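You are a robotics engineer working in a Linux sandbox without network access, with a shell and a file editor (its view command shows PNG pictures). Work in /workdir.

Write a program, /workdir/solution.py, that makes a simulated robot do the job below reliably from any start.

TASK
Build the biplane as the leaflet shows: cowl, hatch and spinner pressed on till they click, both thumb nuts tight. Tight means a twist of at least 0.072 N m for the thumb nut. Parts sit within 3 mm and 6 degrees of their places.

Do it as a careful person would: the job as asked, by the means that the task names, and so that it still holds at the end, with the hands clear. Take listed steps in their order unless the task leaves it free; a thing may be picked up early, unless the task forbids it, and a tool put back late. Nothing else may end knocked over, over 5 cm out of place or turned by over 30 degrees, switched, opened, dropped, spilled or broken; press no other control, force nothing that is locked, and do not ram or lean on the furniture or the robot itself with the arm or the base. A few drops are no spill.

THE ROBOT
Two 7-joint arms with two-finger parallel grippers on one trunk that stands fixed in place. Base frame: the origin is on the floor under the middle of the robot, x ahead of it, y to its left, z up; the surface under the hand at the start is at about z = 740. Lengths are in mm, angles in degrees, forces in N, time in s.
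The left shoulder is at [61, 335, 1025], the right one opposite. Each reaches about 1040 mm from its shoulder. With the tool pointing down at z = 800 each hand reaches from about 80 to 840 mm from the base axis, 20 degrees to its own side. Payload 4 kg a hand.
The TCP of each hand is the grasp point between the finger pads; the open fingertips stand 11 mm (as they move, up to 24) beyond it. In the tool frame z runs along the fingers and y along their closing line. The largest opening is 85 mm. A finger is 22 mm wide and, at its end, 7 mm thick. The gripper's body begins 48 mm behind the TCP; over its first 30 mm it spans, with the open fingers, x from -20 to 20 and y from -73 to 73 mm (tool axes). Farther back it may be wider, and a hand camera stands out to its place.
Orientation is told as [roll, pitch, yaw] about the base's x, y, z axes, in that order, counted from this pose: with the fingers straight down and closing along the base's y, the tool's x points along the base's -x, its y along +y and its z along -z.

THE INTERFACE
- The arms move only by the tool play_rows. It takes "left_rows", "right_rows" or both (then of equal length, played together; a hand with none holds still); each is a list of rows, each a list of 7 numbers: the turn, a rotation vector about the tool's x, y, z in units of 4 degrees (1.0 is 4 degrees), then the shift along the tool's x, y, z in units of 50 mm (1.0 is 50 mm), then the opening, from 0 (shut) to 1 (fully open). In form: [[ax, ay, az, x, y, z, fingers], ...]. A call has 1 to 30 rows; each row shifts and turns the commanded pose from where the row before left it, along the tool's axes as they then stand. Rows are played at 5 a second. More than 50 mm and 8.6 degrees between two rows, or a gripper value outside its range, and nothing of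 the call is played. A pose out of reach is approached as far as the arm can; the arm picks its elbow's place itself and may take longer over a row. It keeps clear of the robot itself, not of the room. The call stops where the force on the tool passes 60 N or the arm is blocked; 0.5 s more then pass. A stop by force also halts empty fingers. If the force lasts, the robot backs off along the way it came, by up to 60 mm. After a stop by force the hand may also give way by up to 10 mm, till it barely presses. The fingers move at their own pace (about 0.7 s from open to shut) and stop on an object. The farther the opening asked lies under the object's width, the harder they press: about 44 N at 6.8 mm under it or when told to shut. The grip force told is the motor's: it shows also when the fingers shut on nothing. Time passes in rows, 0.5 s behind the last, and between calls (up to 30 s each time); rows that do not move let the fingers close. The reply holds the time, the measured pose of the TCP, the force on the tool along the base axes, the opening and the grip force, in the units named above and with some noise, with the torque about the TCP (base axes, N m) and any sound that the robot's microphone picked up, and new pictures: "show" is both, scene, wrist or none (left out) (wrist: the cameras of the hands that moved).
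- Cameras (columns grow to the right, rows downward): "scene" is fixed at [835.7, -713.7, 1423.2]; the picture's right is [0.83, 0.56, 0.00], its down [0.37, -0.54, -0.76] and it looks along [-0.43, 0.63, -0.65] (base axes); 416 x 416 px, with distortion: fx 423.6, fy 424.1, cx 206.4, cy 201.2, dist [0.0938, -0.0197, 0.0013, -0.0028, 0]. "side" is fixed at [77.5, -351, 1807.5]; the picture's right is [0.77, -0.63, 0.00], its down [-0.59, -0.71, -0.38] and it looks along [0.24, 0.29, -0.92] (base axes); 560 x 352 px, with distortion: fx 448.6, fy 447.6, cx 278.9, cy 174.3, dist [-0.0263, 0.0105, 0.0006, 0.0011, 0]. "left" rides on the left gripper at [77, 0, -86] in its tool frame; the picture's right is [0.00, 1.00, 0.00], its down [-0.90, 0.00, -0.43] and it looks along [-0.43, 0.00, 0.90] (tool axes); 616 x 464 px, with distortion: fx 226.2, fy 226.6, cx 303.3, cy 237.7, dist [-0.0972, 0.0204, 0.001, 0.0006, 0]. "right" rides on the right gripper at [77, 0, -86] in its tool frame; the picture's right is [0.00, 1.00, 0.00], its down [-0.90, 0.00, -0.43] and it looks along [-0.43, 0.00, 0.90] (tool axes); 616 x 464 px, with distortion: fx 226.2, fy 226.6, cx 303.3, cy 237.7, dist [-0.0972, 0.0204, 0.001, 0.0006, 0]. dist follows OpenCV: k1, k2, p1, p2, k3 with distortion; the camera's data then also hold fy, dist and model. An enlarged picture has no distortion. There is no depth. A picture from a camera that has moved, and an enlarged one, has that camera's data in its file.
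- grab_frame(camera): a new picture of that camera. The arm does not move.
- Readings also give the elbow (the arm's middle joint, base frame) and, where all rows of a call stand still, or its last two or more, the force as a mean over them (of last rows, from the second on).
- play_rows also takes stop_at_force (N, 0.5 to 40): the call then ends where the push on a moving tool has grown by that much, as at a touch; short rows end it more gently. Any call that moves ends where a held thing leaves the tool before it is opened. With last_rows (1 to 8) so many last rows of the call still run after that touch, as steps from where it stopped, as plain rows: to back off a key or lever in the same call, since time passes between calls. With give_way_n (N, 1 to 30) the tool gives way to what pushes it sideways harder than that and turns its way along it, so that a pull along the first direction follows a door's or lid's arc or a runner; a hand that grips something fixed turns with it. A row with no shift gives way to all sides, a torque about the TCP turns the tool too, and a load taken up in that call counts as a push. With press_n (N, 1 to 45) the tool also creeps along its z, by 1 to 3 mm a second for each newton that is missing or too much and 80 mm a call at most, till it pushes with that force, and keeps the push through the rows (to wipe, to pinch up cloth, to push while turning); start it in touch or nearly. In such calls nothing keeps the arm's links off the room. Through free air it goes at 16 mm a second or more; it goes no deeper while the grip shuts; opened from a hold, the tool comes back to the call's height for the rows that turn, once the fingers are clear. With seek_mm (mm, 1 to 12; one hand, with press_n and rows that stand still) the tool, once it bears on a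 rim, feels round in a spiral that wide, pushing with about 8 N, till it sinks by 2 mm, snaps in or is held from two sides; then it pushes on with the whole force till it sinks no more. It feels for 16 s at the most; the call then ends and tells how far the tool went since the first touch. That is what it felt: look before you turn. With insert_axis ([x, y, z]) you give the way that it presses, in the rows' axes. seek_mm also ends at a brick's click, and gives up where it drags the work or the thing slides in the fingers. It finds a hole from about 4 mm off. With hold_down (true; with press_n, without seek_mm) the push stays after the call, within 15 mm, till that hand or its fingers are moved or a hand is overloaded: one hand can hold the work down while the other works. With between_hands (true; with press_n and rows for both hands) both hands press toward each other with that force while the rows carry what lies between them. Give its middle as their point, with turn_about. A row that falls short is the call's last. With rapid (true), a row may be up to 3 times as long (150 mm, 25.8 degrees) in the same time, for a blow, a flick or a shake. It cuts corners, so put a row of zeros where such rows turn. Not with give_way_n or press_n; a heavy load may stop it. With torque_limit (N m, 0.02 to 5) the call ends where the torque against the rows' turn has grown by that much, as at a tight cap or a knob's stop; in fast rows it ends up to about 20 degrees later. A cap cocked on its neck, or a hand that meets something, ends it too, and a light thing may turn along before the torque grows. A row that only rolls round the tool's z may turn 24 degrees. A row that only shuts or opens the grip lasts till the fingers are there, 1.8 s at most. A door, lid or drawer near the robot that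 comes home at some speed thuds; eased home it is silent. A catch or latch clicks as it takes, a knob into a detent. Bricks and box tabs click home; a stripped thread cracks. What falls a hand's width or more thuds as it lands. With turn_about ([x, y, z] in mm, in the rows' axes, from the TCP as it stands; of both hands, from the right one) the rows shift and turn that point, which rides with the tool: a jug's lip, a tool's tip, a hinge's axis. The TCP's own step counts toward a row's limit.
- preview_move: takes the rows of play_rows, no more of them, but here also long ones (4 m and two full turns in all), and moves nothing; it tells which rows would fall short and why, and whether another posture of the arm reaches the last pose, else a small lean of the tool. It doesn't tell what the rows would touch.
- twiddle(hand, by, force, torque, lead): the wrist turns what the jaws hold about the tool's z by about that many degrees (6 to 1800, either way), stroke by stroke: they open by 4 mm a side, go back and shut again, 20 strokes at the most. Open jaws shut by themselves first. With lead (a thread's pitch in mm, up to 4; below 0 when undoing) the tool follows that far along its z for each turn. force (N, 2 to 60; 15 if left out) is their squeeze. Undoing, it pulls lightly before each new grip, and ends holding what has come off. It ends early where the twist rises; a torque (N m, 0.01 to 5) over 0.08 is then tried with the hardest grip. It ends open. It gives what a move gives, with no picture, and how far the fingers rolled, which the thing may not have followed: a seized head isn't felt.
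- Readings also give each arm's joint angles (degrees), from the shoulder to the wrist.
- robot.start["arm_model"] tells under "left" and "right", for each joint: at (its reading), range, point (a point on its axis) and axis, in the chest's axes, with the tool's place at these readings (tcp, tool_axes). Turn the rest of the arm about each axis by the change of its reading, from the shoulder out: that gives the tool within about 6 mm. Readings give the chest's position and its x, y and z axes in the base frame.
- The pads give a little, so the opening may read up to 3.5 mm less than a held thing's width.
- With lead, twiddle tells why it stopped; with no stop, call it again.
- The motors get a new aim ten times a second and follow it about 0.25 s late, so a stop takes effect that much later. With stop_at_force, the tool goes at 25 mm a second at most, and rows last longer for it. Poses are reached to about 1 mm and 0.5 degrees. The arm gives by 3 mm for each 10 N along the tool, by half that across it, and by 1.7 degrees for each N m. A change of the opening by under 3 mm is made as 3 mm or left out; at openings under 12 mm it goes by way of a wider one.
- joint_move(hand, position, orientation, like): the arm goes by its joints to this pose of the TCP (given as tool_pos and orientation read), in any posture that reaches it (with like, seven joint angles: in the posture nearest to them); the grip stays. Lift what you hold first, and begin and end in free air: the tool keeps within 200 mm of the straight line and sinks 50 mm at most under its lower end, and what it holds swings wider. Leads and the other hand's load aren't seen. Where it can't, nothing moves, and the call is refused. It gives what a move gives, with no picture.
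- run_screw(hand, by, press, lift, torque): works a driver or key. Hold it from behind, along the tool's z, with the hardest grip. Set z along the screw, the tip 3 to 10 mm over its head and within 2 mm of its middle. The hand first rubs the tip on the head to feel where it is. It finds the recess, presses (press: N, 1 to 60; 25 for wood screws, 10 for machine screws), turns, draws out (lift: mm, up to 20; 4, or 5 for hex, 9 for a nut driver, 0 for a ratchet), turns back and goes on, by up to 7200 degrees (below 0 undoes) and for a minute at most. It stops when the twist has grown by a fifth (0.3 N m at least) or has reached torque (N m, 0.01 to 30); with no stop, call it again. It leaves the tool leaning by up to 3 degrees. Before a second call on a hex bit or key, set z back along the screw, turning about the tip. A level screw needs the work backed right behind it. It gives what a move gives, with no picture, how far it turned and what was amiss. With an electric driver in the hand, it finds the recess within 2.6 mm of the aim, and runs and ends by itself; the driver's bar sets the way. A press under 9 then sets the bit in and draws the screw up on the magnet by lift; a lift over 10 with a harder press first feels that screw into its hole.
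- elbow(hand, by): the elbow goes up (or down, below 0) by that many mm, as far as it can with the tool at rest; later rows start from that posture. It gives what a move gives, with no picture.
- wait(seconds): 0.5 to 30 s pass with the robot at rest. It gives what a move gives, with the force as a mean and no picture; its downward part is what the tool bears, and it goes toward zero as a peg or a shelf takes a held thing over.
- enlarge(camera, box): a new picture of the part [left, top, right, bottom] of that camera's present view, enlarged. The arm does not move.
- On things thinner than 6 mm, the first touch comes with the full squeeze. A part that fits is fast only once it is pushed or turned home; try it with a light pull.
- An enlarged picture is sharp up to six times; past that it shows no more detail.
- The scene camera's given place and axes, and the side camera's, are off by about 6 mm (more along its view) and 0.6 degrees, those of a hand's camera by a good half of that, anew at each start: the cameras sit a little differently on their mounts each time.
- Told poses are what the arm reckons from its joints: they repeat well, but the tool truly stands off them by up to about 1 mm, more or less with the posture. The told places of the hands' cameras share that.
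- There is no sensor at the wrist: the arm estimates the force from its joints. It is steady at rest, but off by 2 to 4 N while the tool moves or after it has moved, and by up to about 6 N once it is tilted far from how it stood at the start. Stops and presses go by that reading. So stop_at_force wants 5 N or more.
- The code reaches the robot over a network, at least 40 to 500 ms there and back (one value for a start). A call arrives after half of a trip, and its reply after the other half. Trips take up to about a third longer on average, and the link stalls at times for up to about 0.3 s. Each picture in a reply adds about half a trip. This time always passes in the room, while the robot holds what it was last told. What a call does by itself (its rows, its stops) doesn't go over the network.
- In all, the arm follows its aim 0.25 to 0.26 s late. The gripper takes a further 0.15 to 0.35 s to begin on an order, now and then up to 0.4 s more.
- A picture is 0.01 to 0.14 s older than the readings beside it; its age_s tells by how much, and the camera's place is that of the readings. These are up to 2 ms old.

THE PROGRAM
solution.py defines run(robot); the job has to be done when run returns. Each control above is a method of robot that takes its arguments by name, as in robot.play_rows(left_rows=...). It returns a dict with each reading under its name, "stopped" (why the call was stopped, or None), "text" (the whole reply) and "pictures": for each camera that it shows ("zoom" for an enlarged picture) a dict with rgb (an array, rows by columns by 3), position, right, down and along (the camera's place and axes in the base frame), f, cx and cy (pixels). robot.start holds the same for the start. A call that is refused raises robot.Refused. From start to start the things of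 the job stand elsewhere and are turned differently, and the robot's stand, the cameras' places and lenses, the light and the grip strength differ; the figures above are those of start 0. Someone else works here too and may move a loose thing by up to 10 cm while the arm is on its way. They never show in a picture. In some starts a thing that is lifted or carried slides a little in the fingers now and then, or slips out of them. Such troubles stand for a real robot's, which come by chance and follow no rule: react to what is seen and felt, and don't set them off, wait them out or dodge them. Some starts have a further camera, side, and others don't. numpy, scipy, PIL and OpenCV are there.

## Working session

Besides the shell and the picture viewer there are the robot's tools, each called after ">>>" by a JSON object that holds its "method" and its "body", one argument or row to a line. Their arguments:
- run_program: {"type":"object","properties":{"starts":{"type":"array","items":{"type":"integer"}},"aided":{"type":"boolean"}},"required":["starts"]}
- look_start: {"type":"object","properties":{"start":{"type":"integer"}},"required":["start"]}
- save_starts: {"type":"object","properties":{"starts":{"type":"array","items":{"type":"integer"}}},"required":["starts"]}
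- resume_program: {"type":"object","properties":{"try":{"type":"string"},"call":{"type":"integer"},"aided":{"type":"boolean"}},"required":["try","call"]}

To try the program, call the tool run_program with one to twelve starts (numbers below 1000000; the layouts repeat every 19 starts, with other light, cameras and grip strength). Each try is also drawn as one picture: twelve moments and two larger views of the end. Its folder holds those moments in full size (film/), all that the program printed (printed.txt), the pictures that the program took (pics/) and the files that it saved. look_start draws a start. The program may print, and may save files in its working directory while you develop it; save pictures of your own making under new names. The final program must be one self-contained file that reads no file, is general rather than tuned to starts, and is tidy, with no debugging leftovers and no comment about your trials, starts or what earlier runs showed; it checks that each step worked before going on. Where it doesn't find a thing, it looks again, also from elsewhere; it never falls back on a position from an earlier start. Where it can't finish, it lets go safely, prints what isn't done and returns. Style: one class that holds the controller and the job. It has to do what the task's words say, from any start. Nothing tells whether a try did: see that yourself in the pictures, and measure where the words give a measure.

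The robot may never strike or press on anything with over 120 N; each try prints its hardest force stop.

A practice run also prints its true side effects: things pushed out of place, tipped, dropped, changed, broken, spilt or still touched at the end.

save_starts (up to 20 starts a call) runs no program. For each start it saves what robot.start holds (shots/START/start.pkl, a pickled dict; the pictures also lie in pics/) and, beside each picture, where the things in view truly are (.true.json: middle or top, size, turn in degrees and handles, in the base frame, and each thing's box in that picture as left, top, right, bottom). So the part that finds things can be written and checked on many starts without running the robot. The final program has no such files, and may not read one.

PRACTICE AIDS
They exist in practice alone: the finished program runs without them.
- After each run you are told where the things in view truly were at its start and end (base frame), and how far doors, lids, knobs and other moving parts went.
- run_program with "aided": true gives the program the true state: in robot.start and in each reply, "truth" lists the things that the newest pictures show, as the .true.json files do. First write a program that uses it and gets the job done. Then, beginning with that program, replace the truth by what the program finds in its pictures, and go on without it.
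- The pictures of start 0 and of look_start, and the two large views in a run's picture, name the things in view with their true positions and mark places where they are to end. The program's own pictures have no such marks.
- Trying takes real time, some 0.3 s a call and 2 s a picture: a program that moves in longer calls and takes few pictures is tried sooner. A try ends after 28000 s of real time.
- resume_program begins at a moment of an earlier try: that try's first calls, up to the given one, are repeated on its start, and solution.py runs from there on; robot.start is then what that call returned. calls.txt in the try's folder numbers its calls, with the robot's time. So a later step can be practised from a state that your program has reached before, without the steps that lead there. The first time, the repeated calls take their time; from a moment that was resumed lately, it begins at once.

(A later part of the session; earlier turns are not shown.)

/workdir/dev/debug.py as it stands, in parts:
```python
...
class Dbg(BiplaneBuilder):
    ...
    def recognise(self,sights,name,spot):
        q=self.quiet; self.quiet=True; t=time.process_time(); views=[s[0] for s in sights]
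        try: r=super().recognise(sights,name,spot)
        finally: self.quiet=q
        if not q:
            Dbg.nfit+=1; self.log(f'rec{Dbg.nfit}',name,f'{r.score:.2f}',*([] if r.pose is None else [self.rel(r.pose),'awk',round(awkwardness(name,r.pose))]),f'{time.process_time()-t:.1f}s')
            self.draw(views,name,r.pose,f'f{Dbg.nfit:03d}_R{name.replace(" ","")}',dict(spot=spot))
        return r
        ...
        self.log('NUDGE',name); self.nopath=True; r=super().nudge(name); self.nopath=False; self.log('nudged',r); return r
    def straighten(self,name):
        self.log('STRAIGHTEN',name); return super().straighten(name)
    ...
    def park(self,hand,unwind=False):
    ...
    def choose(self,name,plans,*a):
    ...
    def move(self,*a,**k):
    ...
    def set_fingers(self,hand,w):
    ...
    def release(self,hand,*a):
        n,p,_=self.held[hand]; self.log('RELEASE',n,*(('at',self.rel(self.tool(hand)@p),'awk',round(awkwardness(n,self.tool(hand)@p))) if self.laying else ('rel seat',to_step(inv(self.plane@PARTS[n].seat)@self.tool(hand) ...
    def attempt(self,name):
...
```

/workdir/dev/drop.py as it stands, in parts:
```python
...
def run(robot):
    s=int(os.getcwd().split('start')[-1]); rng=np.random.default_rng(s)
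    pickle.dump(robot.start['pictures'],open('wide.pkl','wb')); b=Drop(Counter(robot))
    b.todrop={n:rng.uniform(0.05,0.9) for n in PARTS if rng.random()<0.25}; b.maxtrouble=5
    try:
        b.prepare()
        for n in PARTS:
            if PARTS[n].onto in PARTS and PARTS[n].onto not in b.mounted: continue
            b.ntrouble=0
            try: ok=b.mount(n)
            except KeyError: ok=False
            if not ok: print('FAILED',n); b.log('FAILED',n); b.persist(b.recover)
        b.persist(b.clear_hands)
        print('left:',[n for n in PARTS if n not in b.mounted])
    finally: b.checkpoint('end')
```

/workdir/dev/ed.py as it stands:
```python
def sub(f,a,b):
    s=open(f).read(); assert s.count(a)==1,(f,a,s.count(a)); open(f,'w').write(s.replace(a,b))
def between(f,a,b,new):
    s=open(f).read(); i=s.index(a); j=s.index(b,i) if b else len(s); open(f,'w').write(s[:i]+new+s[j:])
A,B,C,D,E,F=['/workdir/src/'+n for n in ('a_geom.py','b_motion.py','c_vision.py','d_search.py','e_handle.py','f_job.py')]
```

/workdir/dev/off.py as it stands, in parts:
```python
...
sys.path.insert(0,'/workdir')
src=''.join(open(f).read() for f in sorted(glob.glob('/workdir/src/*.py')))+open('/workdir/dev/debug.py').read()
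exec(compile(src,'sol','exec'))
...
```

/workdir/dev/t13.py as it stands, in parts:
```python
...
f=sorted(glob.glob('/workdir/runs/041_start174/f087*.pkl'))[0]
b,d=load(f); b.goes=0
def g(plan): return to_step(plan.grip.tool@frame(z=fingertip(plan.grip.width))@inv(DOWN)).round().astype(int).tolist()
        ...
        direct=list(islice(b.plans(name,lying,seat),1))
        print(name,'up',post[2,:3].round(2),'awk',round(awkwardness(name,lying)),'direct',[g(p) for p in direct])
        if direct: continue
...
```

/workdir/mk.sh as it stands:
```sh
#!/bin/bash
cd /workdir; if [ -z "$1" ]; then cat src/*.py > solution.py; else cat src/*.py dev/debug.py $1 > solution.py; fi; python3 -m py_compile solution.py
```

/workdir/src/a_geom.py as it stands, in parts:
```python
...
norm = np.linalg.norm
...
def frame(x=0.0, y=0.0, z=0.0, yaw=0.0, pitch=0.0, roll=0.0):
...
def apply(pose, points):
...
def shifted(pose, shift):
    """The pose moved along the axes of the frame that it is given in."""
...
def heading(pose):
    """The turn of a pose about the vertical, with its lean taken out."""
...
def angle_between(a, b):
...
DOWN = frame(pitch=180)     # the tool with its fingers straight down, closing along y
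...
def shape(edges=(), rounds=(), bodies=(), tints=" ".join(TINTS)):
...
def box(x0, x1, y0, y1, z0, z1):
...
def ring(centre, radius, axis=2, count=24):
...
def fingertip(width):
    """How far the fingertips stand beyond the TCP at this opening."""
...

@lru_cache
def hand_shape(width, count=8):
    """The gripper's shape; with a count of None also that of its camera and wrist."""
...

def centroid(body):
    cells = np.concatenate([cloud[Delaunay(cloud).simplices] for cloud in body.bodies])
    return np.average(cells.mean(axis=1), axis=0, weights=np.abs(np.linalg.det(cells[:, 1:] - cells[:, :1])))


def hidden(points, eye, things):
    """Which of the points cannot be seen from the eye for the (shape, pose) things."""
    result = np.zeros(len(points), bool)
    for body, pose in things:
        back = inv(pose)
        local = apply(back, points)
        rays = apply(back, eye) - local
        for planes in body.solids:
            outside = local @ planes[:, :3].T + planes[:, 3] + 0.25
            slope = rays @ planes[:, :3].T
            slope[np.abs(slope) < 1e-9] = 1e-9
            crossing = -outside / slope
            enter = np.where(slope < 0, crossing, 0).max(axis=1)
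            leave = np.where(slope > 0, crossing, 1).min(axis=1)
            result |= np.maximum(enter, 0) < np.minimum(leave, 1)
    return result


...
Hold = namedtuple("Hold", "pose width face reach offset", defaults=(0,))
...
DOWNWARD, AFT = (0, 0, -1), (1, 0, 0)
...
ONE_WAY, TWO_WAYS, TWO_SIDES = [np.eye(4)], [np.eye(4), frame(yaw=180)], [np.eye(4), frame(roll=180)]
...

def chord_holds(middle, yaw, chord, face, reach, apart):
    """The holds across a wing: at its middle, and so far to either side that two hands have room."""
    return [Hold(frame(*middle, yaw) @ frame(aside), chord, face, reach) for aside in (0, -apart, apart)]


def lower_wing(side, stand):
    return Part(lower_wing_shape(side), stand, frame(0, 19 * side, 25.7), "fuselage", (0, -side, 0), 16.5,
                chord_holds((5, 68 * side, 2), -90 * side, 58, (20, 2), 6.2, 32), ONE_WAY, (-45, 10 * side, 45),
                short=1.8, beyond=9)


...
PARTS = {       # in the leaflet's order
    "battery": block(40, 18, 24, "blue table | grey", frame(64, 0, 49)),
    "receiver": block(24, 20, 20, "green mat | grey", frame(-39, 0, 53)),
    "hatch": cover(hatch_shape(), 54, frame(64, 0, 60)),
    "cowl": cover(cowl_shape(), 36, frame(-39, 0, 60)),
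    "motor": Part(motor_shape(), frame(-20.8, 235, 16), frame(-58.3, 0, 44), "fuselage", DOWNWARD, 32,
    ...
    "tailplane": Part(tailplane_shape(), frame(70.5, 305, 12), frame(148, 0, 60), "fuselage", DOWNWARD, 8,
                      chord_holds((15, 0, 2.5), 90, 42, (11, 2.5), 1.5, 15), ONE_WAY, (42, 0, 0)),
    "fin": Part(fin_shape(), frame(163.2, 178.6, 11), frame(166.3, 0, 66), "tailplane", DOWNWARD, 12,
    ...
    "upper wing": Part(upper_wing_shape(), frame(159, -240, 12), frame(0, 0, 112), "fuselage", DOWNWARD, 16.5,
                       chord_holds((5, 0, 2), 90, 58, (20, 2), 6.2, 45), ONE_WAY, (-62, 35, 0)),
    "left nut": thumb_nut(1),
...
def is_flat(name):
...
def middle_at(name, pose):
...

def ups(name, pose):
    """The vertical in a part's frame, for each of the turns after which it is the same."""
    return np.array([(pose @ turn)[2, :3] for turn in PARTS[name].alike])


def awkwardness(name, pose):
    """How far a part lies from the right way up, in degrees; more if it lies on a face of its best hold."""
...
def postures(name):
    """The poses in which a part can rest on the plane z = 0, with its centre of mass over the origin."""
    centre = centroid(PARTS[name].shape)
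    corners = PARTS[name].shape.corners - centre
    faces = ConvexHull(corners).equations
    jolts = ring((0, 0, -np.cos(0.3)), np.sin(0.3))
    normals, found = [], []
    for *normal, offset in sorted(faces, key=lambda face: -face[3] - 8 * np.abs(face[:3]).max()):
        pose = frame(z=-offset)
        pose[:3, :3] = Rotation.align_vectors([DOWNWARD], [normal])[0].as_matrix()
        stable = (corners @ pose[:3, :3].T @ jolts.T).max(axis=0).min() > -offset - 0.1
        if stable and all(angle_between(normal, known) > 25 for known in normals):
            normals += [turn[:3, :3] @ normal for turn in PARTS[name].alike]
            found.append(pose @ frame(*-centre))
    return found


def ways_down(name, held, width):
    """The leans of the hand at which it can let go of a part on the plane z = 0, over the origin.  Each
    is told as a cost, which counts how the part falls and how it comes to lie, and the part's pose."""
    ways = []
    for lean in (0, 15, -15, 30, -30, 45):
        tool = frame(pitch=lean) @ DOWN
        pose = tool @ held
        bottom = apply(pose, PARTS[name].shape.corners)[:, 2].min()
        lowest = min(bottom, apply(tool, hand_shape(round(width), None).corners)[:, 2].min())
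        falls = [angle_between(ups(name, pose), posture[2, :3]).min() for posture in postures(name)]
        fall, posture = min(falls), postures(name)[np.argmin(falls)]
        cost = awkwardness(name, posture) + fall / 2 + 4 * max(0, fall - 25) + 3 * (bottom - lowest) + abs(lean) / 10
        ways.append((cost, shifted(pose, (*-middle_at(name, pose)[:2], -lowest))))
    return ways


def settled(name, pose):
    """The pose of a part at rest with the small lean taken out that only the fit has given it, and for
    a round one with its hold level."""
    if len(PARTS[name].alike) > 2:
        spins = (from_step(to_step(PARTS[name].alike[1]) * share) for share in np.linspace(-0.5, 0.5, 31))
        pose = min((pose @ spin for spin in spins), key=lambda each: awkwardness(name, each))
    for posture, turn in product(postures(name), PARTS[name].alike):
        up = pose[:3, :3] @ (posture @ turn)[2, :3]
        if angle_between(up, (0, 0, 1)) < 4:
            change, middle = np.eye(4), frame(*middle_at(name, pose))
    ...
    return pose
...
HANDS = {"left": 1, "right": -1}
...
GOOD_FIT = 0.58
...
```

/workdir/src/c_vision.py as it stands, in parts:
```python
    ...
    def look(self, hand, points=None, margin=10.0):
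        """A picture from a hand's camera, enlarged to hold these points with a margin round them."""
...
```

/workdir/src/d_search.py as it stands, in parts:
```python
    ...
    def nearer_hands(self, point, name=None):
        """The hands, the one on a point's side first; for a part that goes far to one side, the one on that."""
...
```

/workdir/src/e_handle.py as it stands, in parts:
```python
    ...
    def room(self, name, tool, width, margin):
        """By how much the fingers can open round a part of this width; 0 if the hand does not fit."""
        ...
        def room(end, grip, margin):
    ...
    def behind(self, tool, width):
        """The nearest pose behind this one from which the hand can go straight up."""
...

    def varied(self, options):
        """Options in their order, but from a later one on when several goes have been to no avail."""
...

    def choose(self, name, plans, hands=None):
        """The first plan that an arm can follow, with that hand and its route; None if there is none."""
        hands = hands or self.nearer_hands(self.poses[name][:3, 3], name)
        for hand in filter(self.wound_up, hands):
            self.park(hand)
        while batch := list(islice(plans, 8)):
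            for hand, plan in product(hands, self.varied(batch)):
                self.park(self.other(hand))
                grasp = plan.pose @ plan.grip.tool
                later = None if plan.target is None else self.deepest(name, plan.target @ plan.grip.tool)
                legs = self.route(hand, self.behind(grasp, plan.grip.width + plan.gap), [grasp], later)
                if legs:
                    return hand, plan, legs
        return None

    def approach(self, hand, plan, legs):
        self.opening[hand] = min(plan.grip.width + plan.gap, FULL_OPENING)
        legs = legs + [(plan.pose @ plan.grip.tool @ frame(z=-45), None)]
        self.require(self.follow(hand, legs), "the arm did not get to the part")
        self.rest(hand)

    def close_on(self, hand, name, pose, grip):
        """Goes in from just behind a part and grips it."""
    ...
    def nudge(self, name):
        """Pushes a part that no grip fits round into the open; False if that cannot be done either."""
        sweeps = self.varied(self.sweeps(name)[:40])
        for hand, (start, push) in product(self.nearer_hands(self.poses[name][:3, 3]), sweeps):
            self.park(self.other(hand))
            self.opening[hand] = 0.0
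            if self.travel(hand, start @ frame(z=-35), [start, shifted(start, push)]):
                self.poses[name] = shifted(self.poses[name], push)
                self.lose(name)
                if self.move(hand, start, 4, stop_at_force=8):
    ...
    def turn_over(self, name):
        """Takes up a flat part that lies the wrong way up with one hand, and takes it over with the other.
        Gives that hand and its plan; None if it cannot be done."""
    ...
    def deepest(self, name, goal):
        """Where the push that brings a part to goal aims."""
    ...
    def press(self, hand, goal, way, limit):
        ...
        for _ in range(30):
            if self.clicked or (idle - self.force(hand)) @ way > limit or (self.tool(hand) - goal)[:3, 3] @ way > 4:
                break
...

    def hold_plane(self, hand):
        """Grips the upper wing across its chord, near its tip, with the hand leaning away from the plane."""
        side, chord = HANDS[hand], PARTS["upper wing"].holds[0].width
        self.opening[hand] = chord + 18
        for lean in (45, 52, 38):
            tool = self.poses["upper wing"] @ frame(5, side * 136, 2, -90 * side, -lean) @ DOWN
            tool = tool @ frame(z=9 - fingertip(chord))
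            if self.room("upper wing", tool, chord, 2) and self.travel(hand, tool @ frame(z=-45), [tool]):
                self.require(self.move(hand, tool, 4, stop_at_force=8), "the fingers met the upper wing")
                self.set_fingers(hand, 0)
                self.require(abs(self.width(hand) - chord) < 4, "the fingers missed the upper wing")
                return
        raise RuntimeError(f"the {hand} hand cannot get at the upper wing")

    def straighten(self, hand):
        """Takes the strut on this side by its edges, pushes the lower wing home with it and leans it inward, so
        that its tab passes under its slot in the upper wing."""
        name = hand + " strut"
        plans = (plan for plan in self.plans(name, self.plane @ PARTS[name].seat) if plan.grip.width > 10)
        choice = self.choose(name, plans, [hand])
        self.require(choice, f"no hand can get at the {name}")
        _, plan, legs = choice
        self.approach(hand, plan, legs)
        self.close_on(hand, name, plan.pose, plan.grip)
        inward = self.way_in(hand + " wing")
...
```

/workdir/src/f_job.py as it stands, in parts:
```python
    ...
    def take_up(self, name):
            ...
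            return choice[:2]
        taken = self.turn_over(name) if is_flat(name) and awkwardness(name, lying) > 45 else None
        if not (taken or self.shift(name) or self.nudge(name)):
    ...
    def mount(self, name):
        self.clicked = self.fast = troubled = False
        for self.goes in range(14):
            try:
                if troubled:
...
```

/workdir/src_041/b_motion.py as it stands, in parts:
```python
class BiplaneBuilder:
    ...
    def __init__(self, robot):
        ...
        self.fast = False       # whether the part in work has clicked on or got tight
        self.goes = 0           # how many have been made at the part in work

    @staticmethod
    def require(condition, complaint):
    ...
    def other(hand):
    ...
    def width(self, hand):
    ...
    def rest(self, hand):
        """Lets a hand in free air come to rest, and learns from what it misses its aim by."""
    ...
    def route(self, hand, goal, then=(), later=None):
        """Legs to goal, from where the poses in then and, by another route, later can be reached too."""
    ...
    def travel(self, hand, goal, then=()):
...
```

```bash
cd /workdir; cat > /tmp/e4.py <<'EOF'
exec(open('/workdir/dev/ed.py').read())
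# tailplane holds
sub(A,'''                      chord_holds((15, 0, 2.5), 90, 42, (11, 2.5), 1.5, 15), ONE_WAY, (42, 0, 0)),''',
'''                      [Hold(frame(15, 7 * side, 2.5, 90), 42, (11 - 4 * abs(side), 2.5), 1.5, 8 * side)
                       for side in (0, -1, 1)], ONE_WAY, (42, 0, 0)),''')
sub(A,'''def chord_holds(middle, yaw, chord, face, reach, apart):''','''def chord_holds(middle, yaw, apart):''')
sub(A,'''@ frame(aside), chord, face, reach) for''','''@ frame(aside), 58, (20, 2), 6.2) for''')
sub(A,'''-90 * side, 58, (20, 2), 6.2, 32), ONE_WAY, (-45, 10 * side, 45),
                short=1.8, beyond=9)''','''-90 * side, 32), ONE_WAY, (-45, 10 * side, 45), short=1.8, beyond=9)''')
sub(A,'chord_holds((5, 0, 2), 90, 58, (20, 2), 6.2, 45)','chord_holds((5, 0, 2), 90, 45)')
sub(E,'@ way > 4:','@ way > 5:')
# falls
between(A,'def centroid(body):','def hidden(','')
between(A,'def ups(name, pose):','@lru_cache\ndef postures','''def awkwardness(name, up):
    """How far a part with this vertical in its frame lies from the right way up, in degrees; more if it lies
    on a face of its best hold."""
    ups = np.array([up @ turn[:3, :3] for turn in PARTS[name].alike])
    return np.min(angle_between(ups, (0, 0, 1)) + 60 * np.abs(ups @ PARTS[name].holds[0].pose[:3, 1]))


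@lru_cache
def centre_of_mass(name):
    cells = np.concatenate([cloud[Delaunay(cloud).simplices] for cloud in PARTS[name].shape.bodies])
    volumes = np.abs(np.linalg.det(cells[:, 1:] - cells[:, :1]))
    hollow = name in ("hatch", "cowl")
    return np.average(cells.mean(axis=1), axis=0, weights=volumes) + (0, 0, 2.5 * hollow)


''')
sub(A,'centre = centroid(PARTS[name].shape)','centre = centre_of_mass(name)')
between(A,'def ways_down(name, held, width):','def settled(','''def toppled(name, ups):
    """The verticals in a part's frame with which it comes to rest when it is let go with these."""
    corners = PARTS[name].shape.corners - centre_of_mass(name)
    for step in np.linspace(0.07, 0.01, 90):
        contacts = corners[(ups @ corners.T).argmin(axis=1)]
        levers = contacts - ups * (contacts * ups).sum(axis=1, keepdims=True)
        ups = ups + step * levers / (norm(levers, axis=1, keepdims=True) + 0.5)
        ups /= norm(ups, axis=1, keepdims=True)
    return ups


def ways_down(name, held, width):
    """The leans of the hand at which it can let go of a part on the plane z = 0, over the origin.  Each
    is told as a cost, which counts how the part falls and how it comes to lie, and the part's pose."""
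    ways = []
    for lean in (0, 15, -15, 30, -30, 45):
        tool = frame(pitch=lean) @ DOWN
        pose = tool @ held
        bottom = apply(pose, PARTS[name].shape.corners)[:, 2].min()
        lowest = min(bottom, apply(tool, hand_shape(round(width), None).corners)[:, 2].min())
        ups = toppled(name, ring((0, 0, 0.99), 0.13, count=6) @ pose[:3, :3])
        fall = angle_between(ups, pose[2, :3]).mean()
        cost = np.mean([awkwardness(name, up) for up in ups]) + fall / 2 + max(0, fall - 30)
        ways.append((cost + 3 * (bottom - lowest) + abs(lean) / 10,
                     shifted(pose, (*-middle_at(name, pose)[:2], -lowest))))
    return ways


''')
sub(A,'key=lambda each: awkwardness(name, each))','key=lambda each: awkwardness(name, each[2, :3]))')
sub(F,'awkwardness(name, lying) > 45','awkwardness(name, lying[2, :3]) > 45')
G='/workdir/dev/debug.py'
sub(G,'awkwardness(name,r.pose)','awkwardness(name,r.pose[2,:3])'); sub(G,'awkwardness(n,self.tool(hand)@p)','awkwardness(n,(self.tool(hand)@p)[2,:3])')
for f in ('/workdir/dev/t12.py','/workdir/dev/t13.py'):
    s=open(f).read(); open(f,'w').write(s.replace('awkwardness(name,lying)','awkwardness(name,lying[2,:3])').replace('b.goes=0','b.tried=[]'))
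# what has been tried
sub(B,'''        self.goes = 0           # how many have been made at the part in work
''','''        self.tried = []         # the kinds of the plans and pushes that have been tried on the part in work
''')
between(E,'    def varied(self, options):','    def approach(self','''    def choose(self, name, plans, hands=None):
        """The first plan that an arm can follow, with that hand and its route; None if there is none.  Those
        of a kind that has been tried twice are put back."""
        def kind(plan):
            lean = angle_between((plan.pose @ plan.grip.tool)[:3, 2], DOWNWARD)
            return round(awkwardness(name, plan.pose[2, :3]) / 30), round(lean / 15), plan.grip.width

        hands = hands or self.nearer_hands(self.poses[name][:3, 3], name)
        for hand in filter(self.wound_up, hands):
            self.park(hand)
        while batch := list(islice(plans, 8)):
            for hand, plan in product(hands, sorted(batch, key=lambda each: self.tried.count(kind(each)) // 2)):
                self.park(self.other(hand))
                grasp = plan.pose @ plan.grip.tool
                later = None if plan.target is None else self.deepest(name, plan.target @ plan.grip.tool)
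                legs = self.route(hand, self.behind(grasp, plan.grip.width + plan.gap), [grasp], later)
                if legs:
                    self.tried.append(kind(plan))
                    return hand, plan, legs
        return None

''')
sub(E,'''        sweeps = self.varied(self.sweeps(name)[:40])
        for hand, (start, push) in product(self.nearer_hands(self.poses[name][:3, 3]), sweeps):
''','''        def kind(push):
            return tuple(np.rint(push / 45))

        sweeps = sorted(self.sweeps(name), key=lambda sweep: self.tried.count(kind(sweep[1])))
        for hand, (start, push) in product(self.nearer_hands(self.poses[name][:3, 3]), sweeps[:40]):
''')
sub(E,'''                self.poses[name] = shifted(self.poses[name], push)
''','''                self.tried.append(kind(push))
                self.poses[name] = shifted(self.poses[name], push)
''')
sub(F,'''        for self.goes in range(14):
''','''        self.tried = []
        for _ in range(20):
''')
# holding the plane
between(E,'    def hold_plane(self, hand):','    def straighten(self','''    def hold_plane(self, hand):
        """Grips the upper wing across its chord, near its tip, with the hand leaning away from the plane.  The
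        grip also sets the wing square on its studs."""
        side, chord, wing = HANDS[hand], PARTS["upper wing"].holds[0].width, self.poses["upper wing"]
        tip, skew = frame(5, side * 136, 2), np.clip(heading(wing) - heading(self.plane), -1, 1)
        self.opening[hand] = chord + 18
        for lean in (45, 52, 38):
            grip = tip @ frame(yaw=-90 * side, pitch=-lean) @ DOWN @ frame(z=9 - fingertip(chord))
            tool = wing @ grip
            if self.room("upper wing", tool, chord, 2) and self.travel(hand, tool @ frame(z=-45), [tool]):
                break
        else:
            raise RuntimeError(f"the {hand} hand cannot get at the upper wing")
        self.rest(hand)
        view = self.look(hand, apply(wing @ tip, box(-30, 30, -50, 30, 0, 6)))
        fit = self.fit([view], "upper wing", wing, (2, 1, 0.7, 0.1, 0.1, 0.2), wing @ tip)
        tool = (fit.pose if fit.score >= GOOD_FIT else wing) @ frame(yaw=-skew) @ grip
        self.move(hand, tool @ frame(z=-30))
        self.rest(hand)
        self.require(self.move(hand, tool, 4, stop_at_force=8), "the fingers met the upper wing")
        self.set_fingers(hand, 0)
        self.require(abs(self.width(hand) - chord) < 4, "the fingers missed the upper wing")

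''')
EOF
python3 /tmp/e4.py; python3 dev/t13.py "hatch,cowl,left nut,battery,motor,spinner,propeller"; python3 dev/t12.py tailplane | head -6
```

```text
hatch up [0. 0. 1.] awk 0 direct [[0, 0, 2, 0, 0, 0]]
hatch up [ 0.   -0.38 -0.93] awk 180 direct []
      86 95 lean 49 w 38 gc 2.0 up [-1.0, 0.0, 0.0]
      162 153 lean 53 w 54 gc 37.0 up [-0.0, -0.9, 0.5]
      177 180 lean 8 w 54 gc 25.0 up [-0.0, -0.7, -0.7]
hatch up [1. 0. 0.] awk 90 direct [[2, 0, 8, 47, 0, 174]]
cowl up [-0.  0. -1.] awk 180 direct []
      85 94 lean 60 w 38 gc 0.0 up [-1.0, 0.0, -0.0]
      85 95 lean 45 w 38 gc 0.0 up [-1.0, 0.0, 0.0]
      135 146 lean 45 w 38 gc 0.0 up [-1.0, 0.0, -0.3]
cowl up [0. 0. 1.] awk 0 direct [[0, 0, 2, 0, 0, 0]]
cowl up [-1.  0.  0.] awk 90 direct [[-2, 0, 8, 0, -30, 0]]
left nut up [-0.  0. -1.] awk 180 direct []
      101 107 lean 45 w 17.5 gc 10.0 up [-1.0, 0.0, -0.3]
      101 107 lean 45 w 17.5 gc 10.0 up [-1.0, 0.0, -0.3]
      101 107 lean 45 w 17.5 gc 10.0 up [-1.0, 0.0, -0.3]
left nut up [0. 0. 1.] awk 0 direct [[0, 0, 4, 0, 0, 0]]
left nut up [-1.  0.  0.] awk 90 direct []
      68 83 lean 15 w 17.5 gc 0.0 up [-0.9, 0.0, 0.5]
      88 99 lean 30 w 17.5 gc 2.0 up [-1.0, 0.0, 0.3]
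      94 102 lean 45 w 17.5 gc 4.0 up [-1.0, 0.0, 0.0]
battery up [ 0.    1.   -0.01] awk 151 direct []
      14 5 lean 61 w 40 gc 35.0 up [0.0, 0.0, 1.0]
      18 11 lean 46 w 40 gc 35.0 up [0.0, 0.3, 1.0]
      67 67 lean 16 w 40 gc 29.0 up [0.0, 0.5, 0.9]
battery up [-0.  0. -1.] awk 180 direct []
      88 94 lean 60 w 18 gc 6.0 up [-1.0, 0.0, -0.0]
      88 95 lean 45 w 18 gc 6.0 up [-1.0, 0.0, 0.0]
      92 103 lean 30 w 18 gc 4.0 up [-1.0, 0.0, -0.3]
battery up [0. 0. 1.] awk 0 direct [[0, 0, 15, 0, 0, 0]]
battery up [0.   0.71 0.71] awk 87 direct [[0, 0, 17, 0, 0, 0]]
battery up [ 1.    0.   -0.01] awk 91 direct [[-6, 0, 21, 47, 0, 174]]
motor up [-1.  0.  0.] awk 90 direct [[-17, 0, -4, 0, -45, 0]]
motor up [ 0.2  -0.98 -0.  ] awk 149 direct []
      104 102 lean 41 w 22 gc 27.0 up [-1.0, 0.3, 0.0]
      109 109 lean 26 w 22 gc 25.0 up [-0.9, -0.5, 0.0]
      129 131 lean 11 w 22 gc 25.0 up [-0.7, -0.7, 0.0]
motor up [ 0.24  0.   -0.97] awk 14 direct [[-21, 0, -6, 0, 0, 0]]
spinner up [-1.  0.  0.] awk 90 direct [[-10, 0, 5, -174, 0, 47]]
spinner up [-0.  0. -1.] awk 0 direct [[-12, 0, 6, -180, 0, 0]]
propeller up [-1.  0.  0.] awk 90 direct [[-10, 0, 9, -174, 0, 47]]
propeller up [1. 0. 0.] awk 90 direct []
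      16 18 lean 60 w 80 gc 14.0 up [0.3, 0.0, -1.0]
      25 28 lean 45 w 80 gc 16.0 up [0.3, 0.0, -1.0]
      25 28 lean 45 w 80 gc 16.0 up [0.3, 0.0, 1.0]
propeller up [-0.  0. -1.] awk 0 direct [[-4, 0, 5, -180, 0, 0]]
tailplane up [0. 0. 1.] awk 0 direct [[15, 0, 1, 0, 0, 90], [15, 0, 1, 0, 0, -90]] 1.8s
tailplane up [-0.  0. -1.] awk 180 direct [] 0.0s
    giver [15, -15, 4, -127, 127, 0] 42 taker [[15, 10, 1, 0, 0, 90], [15, 10, 1, 0, 0, -90]]
    giver [15, -15, 4, 127, 127, 0] 42 taker [[15, 10, 1, 0, 0, 90], [15, 10, 1, 0, 0, -90]]
     6 givers 6.4s
tailplane up [-1.  0.  0.] awk 150 direct [] 0.0s
```

```bash
cd /workdir; cat > /tmp/e5.py <<'EOF'
exec(open('/workdir/dev/ed.py').read())
sub(F,'''        taken = self.turn_over(name) if is_flat(name) and awkwardness(name, lying[2, :3]) > 45 else None
''','''        stubborn = is_flat(name) or len(self.tried) > 4
        taken = self.turn_over(name) if stubborn and awkwardness(name, lying[2, :3]) > 45 else None
''')
sub(E,'Takes up a flat part that lies the wrong way up','Takes up a part that lies the wrong way up')
sub('/workdir/dev/drop.py',"b.maxtrouble=5","b.maxtrouble=6")
EOF
python3 /tmp/e5.py; awk 'length>120{print FILENAME": "FNR}' src/*.py; ./mk.sh dev/drop.py; rm -rf src_042; cp -r src src_042; df -h /workdir | tail -1
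```

```text
/dev/vda        252G  8.4G   73G  11% /
```

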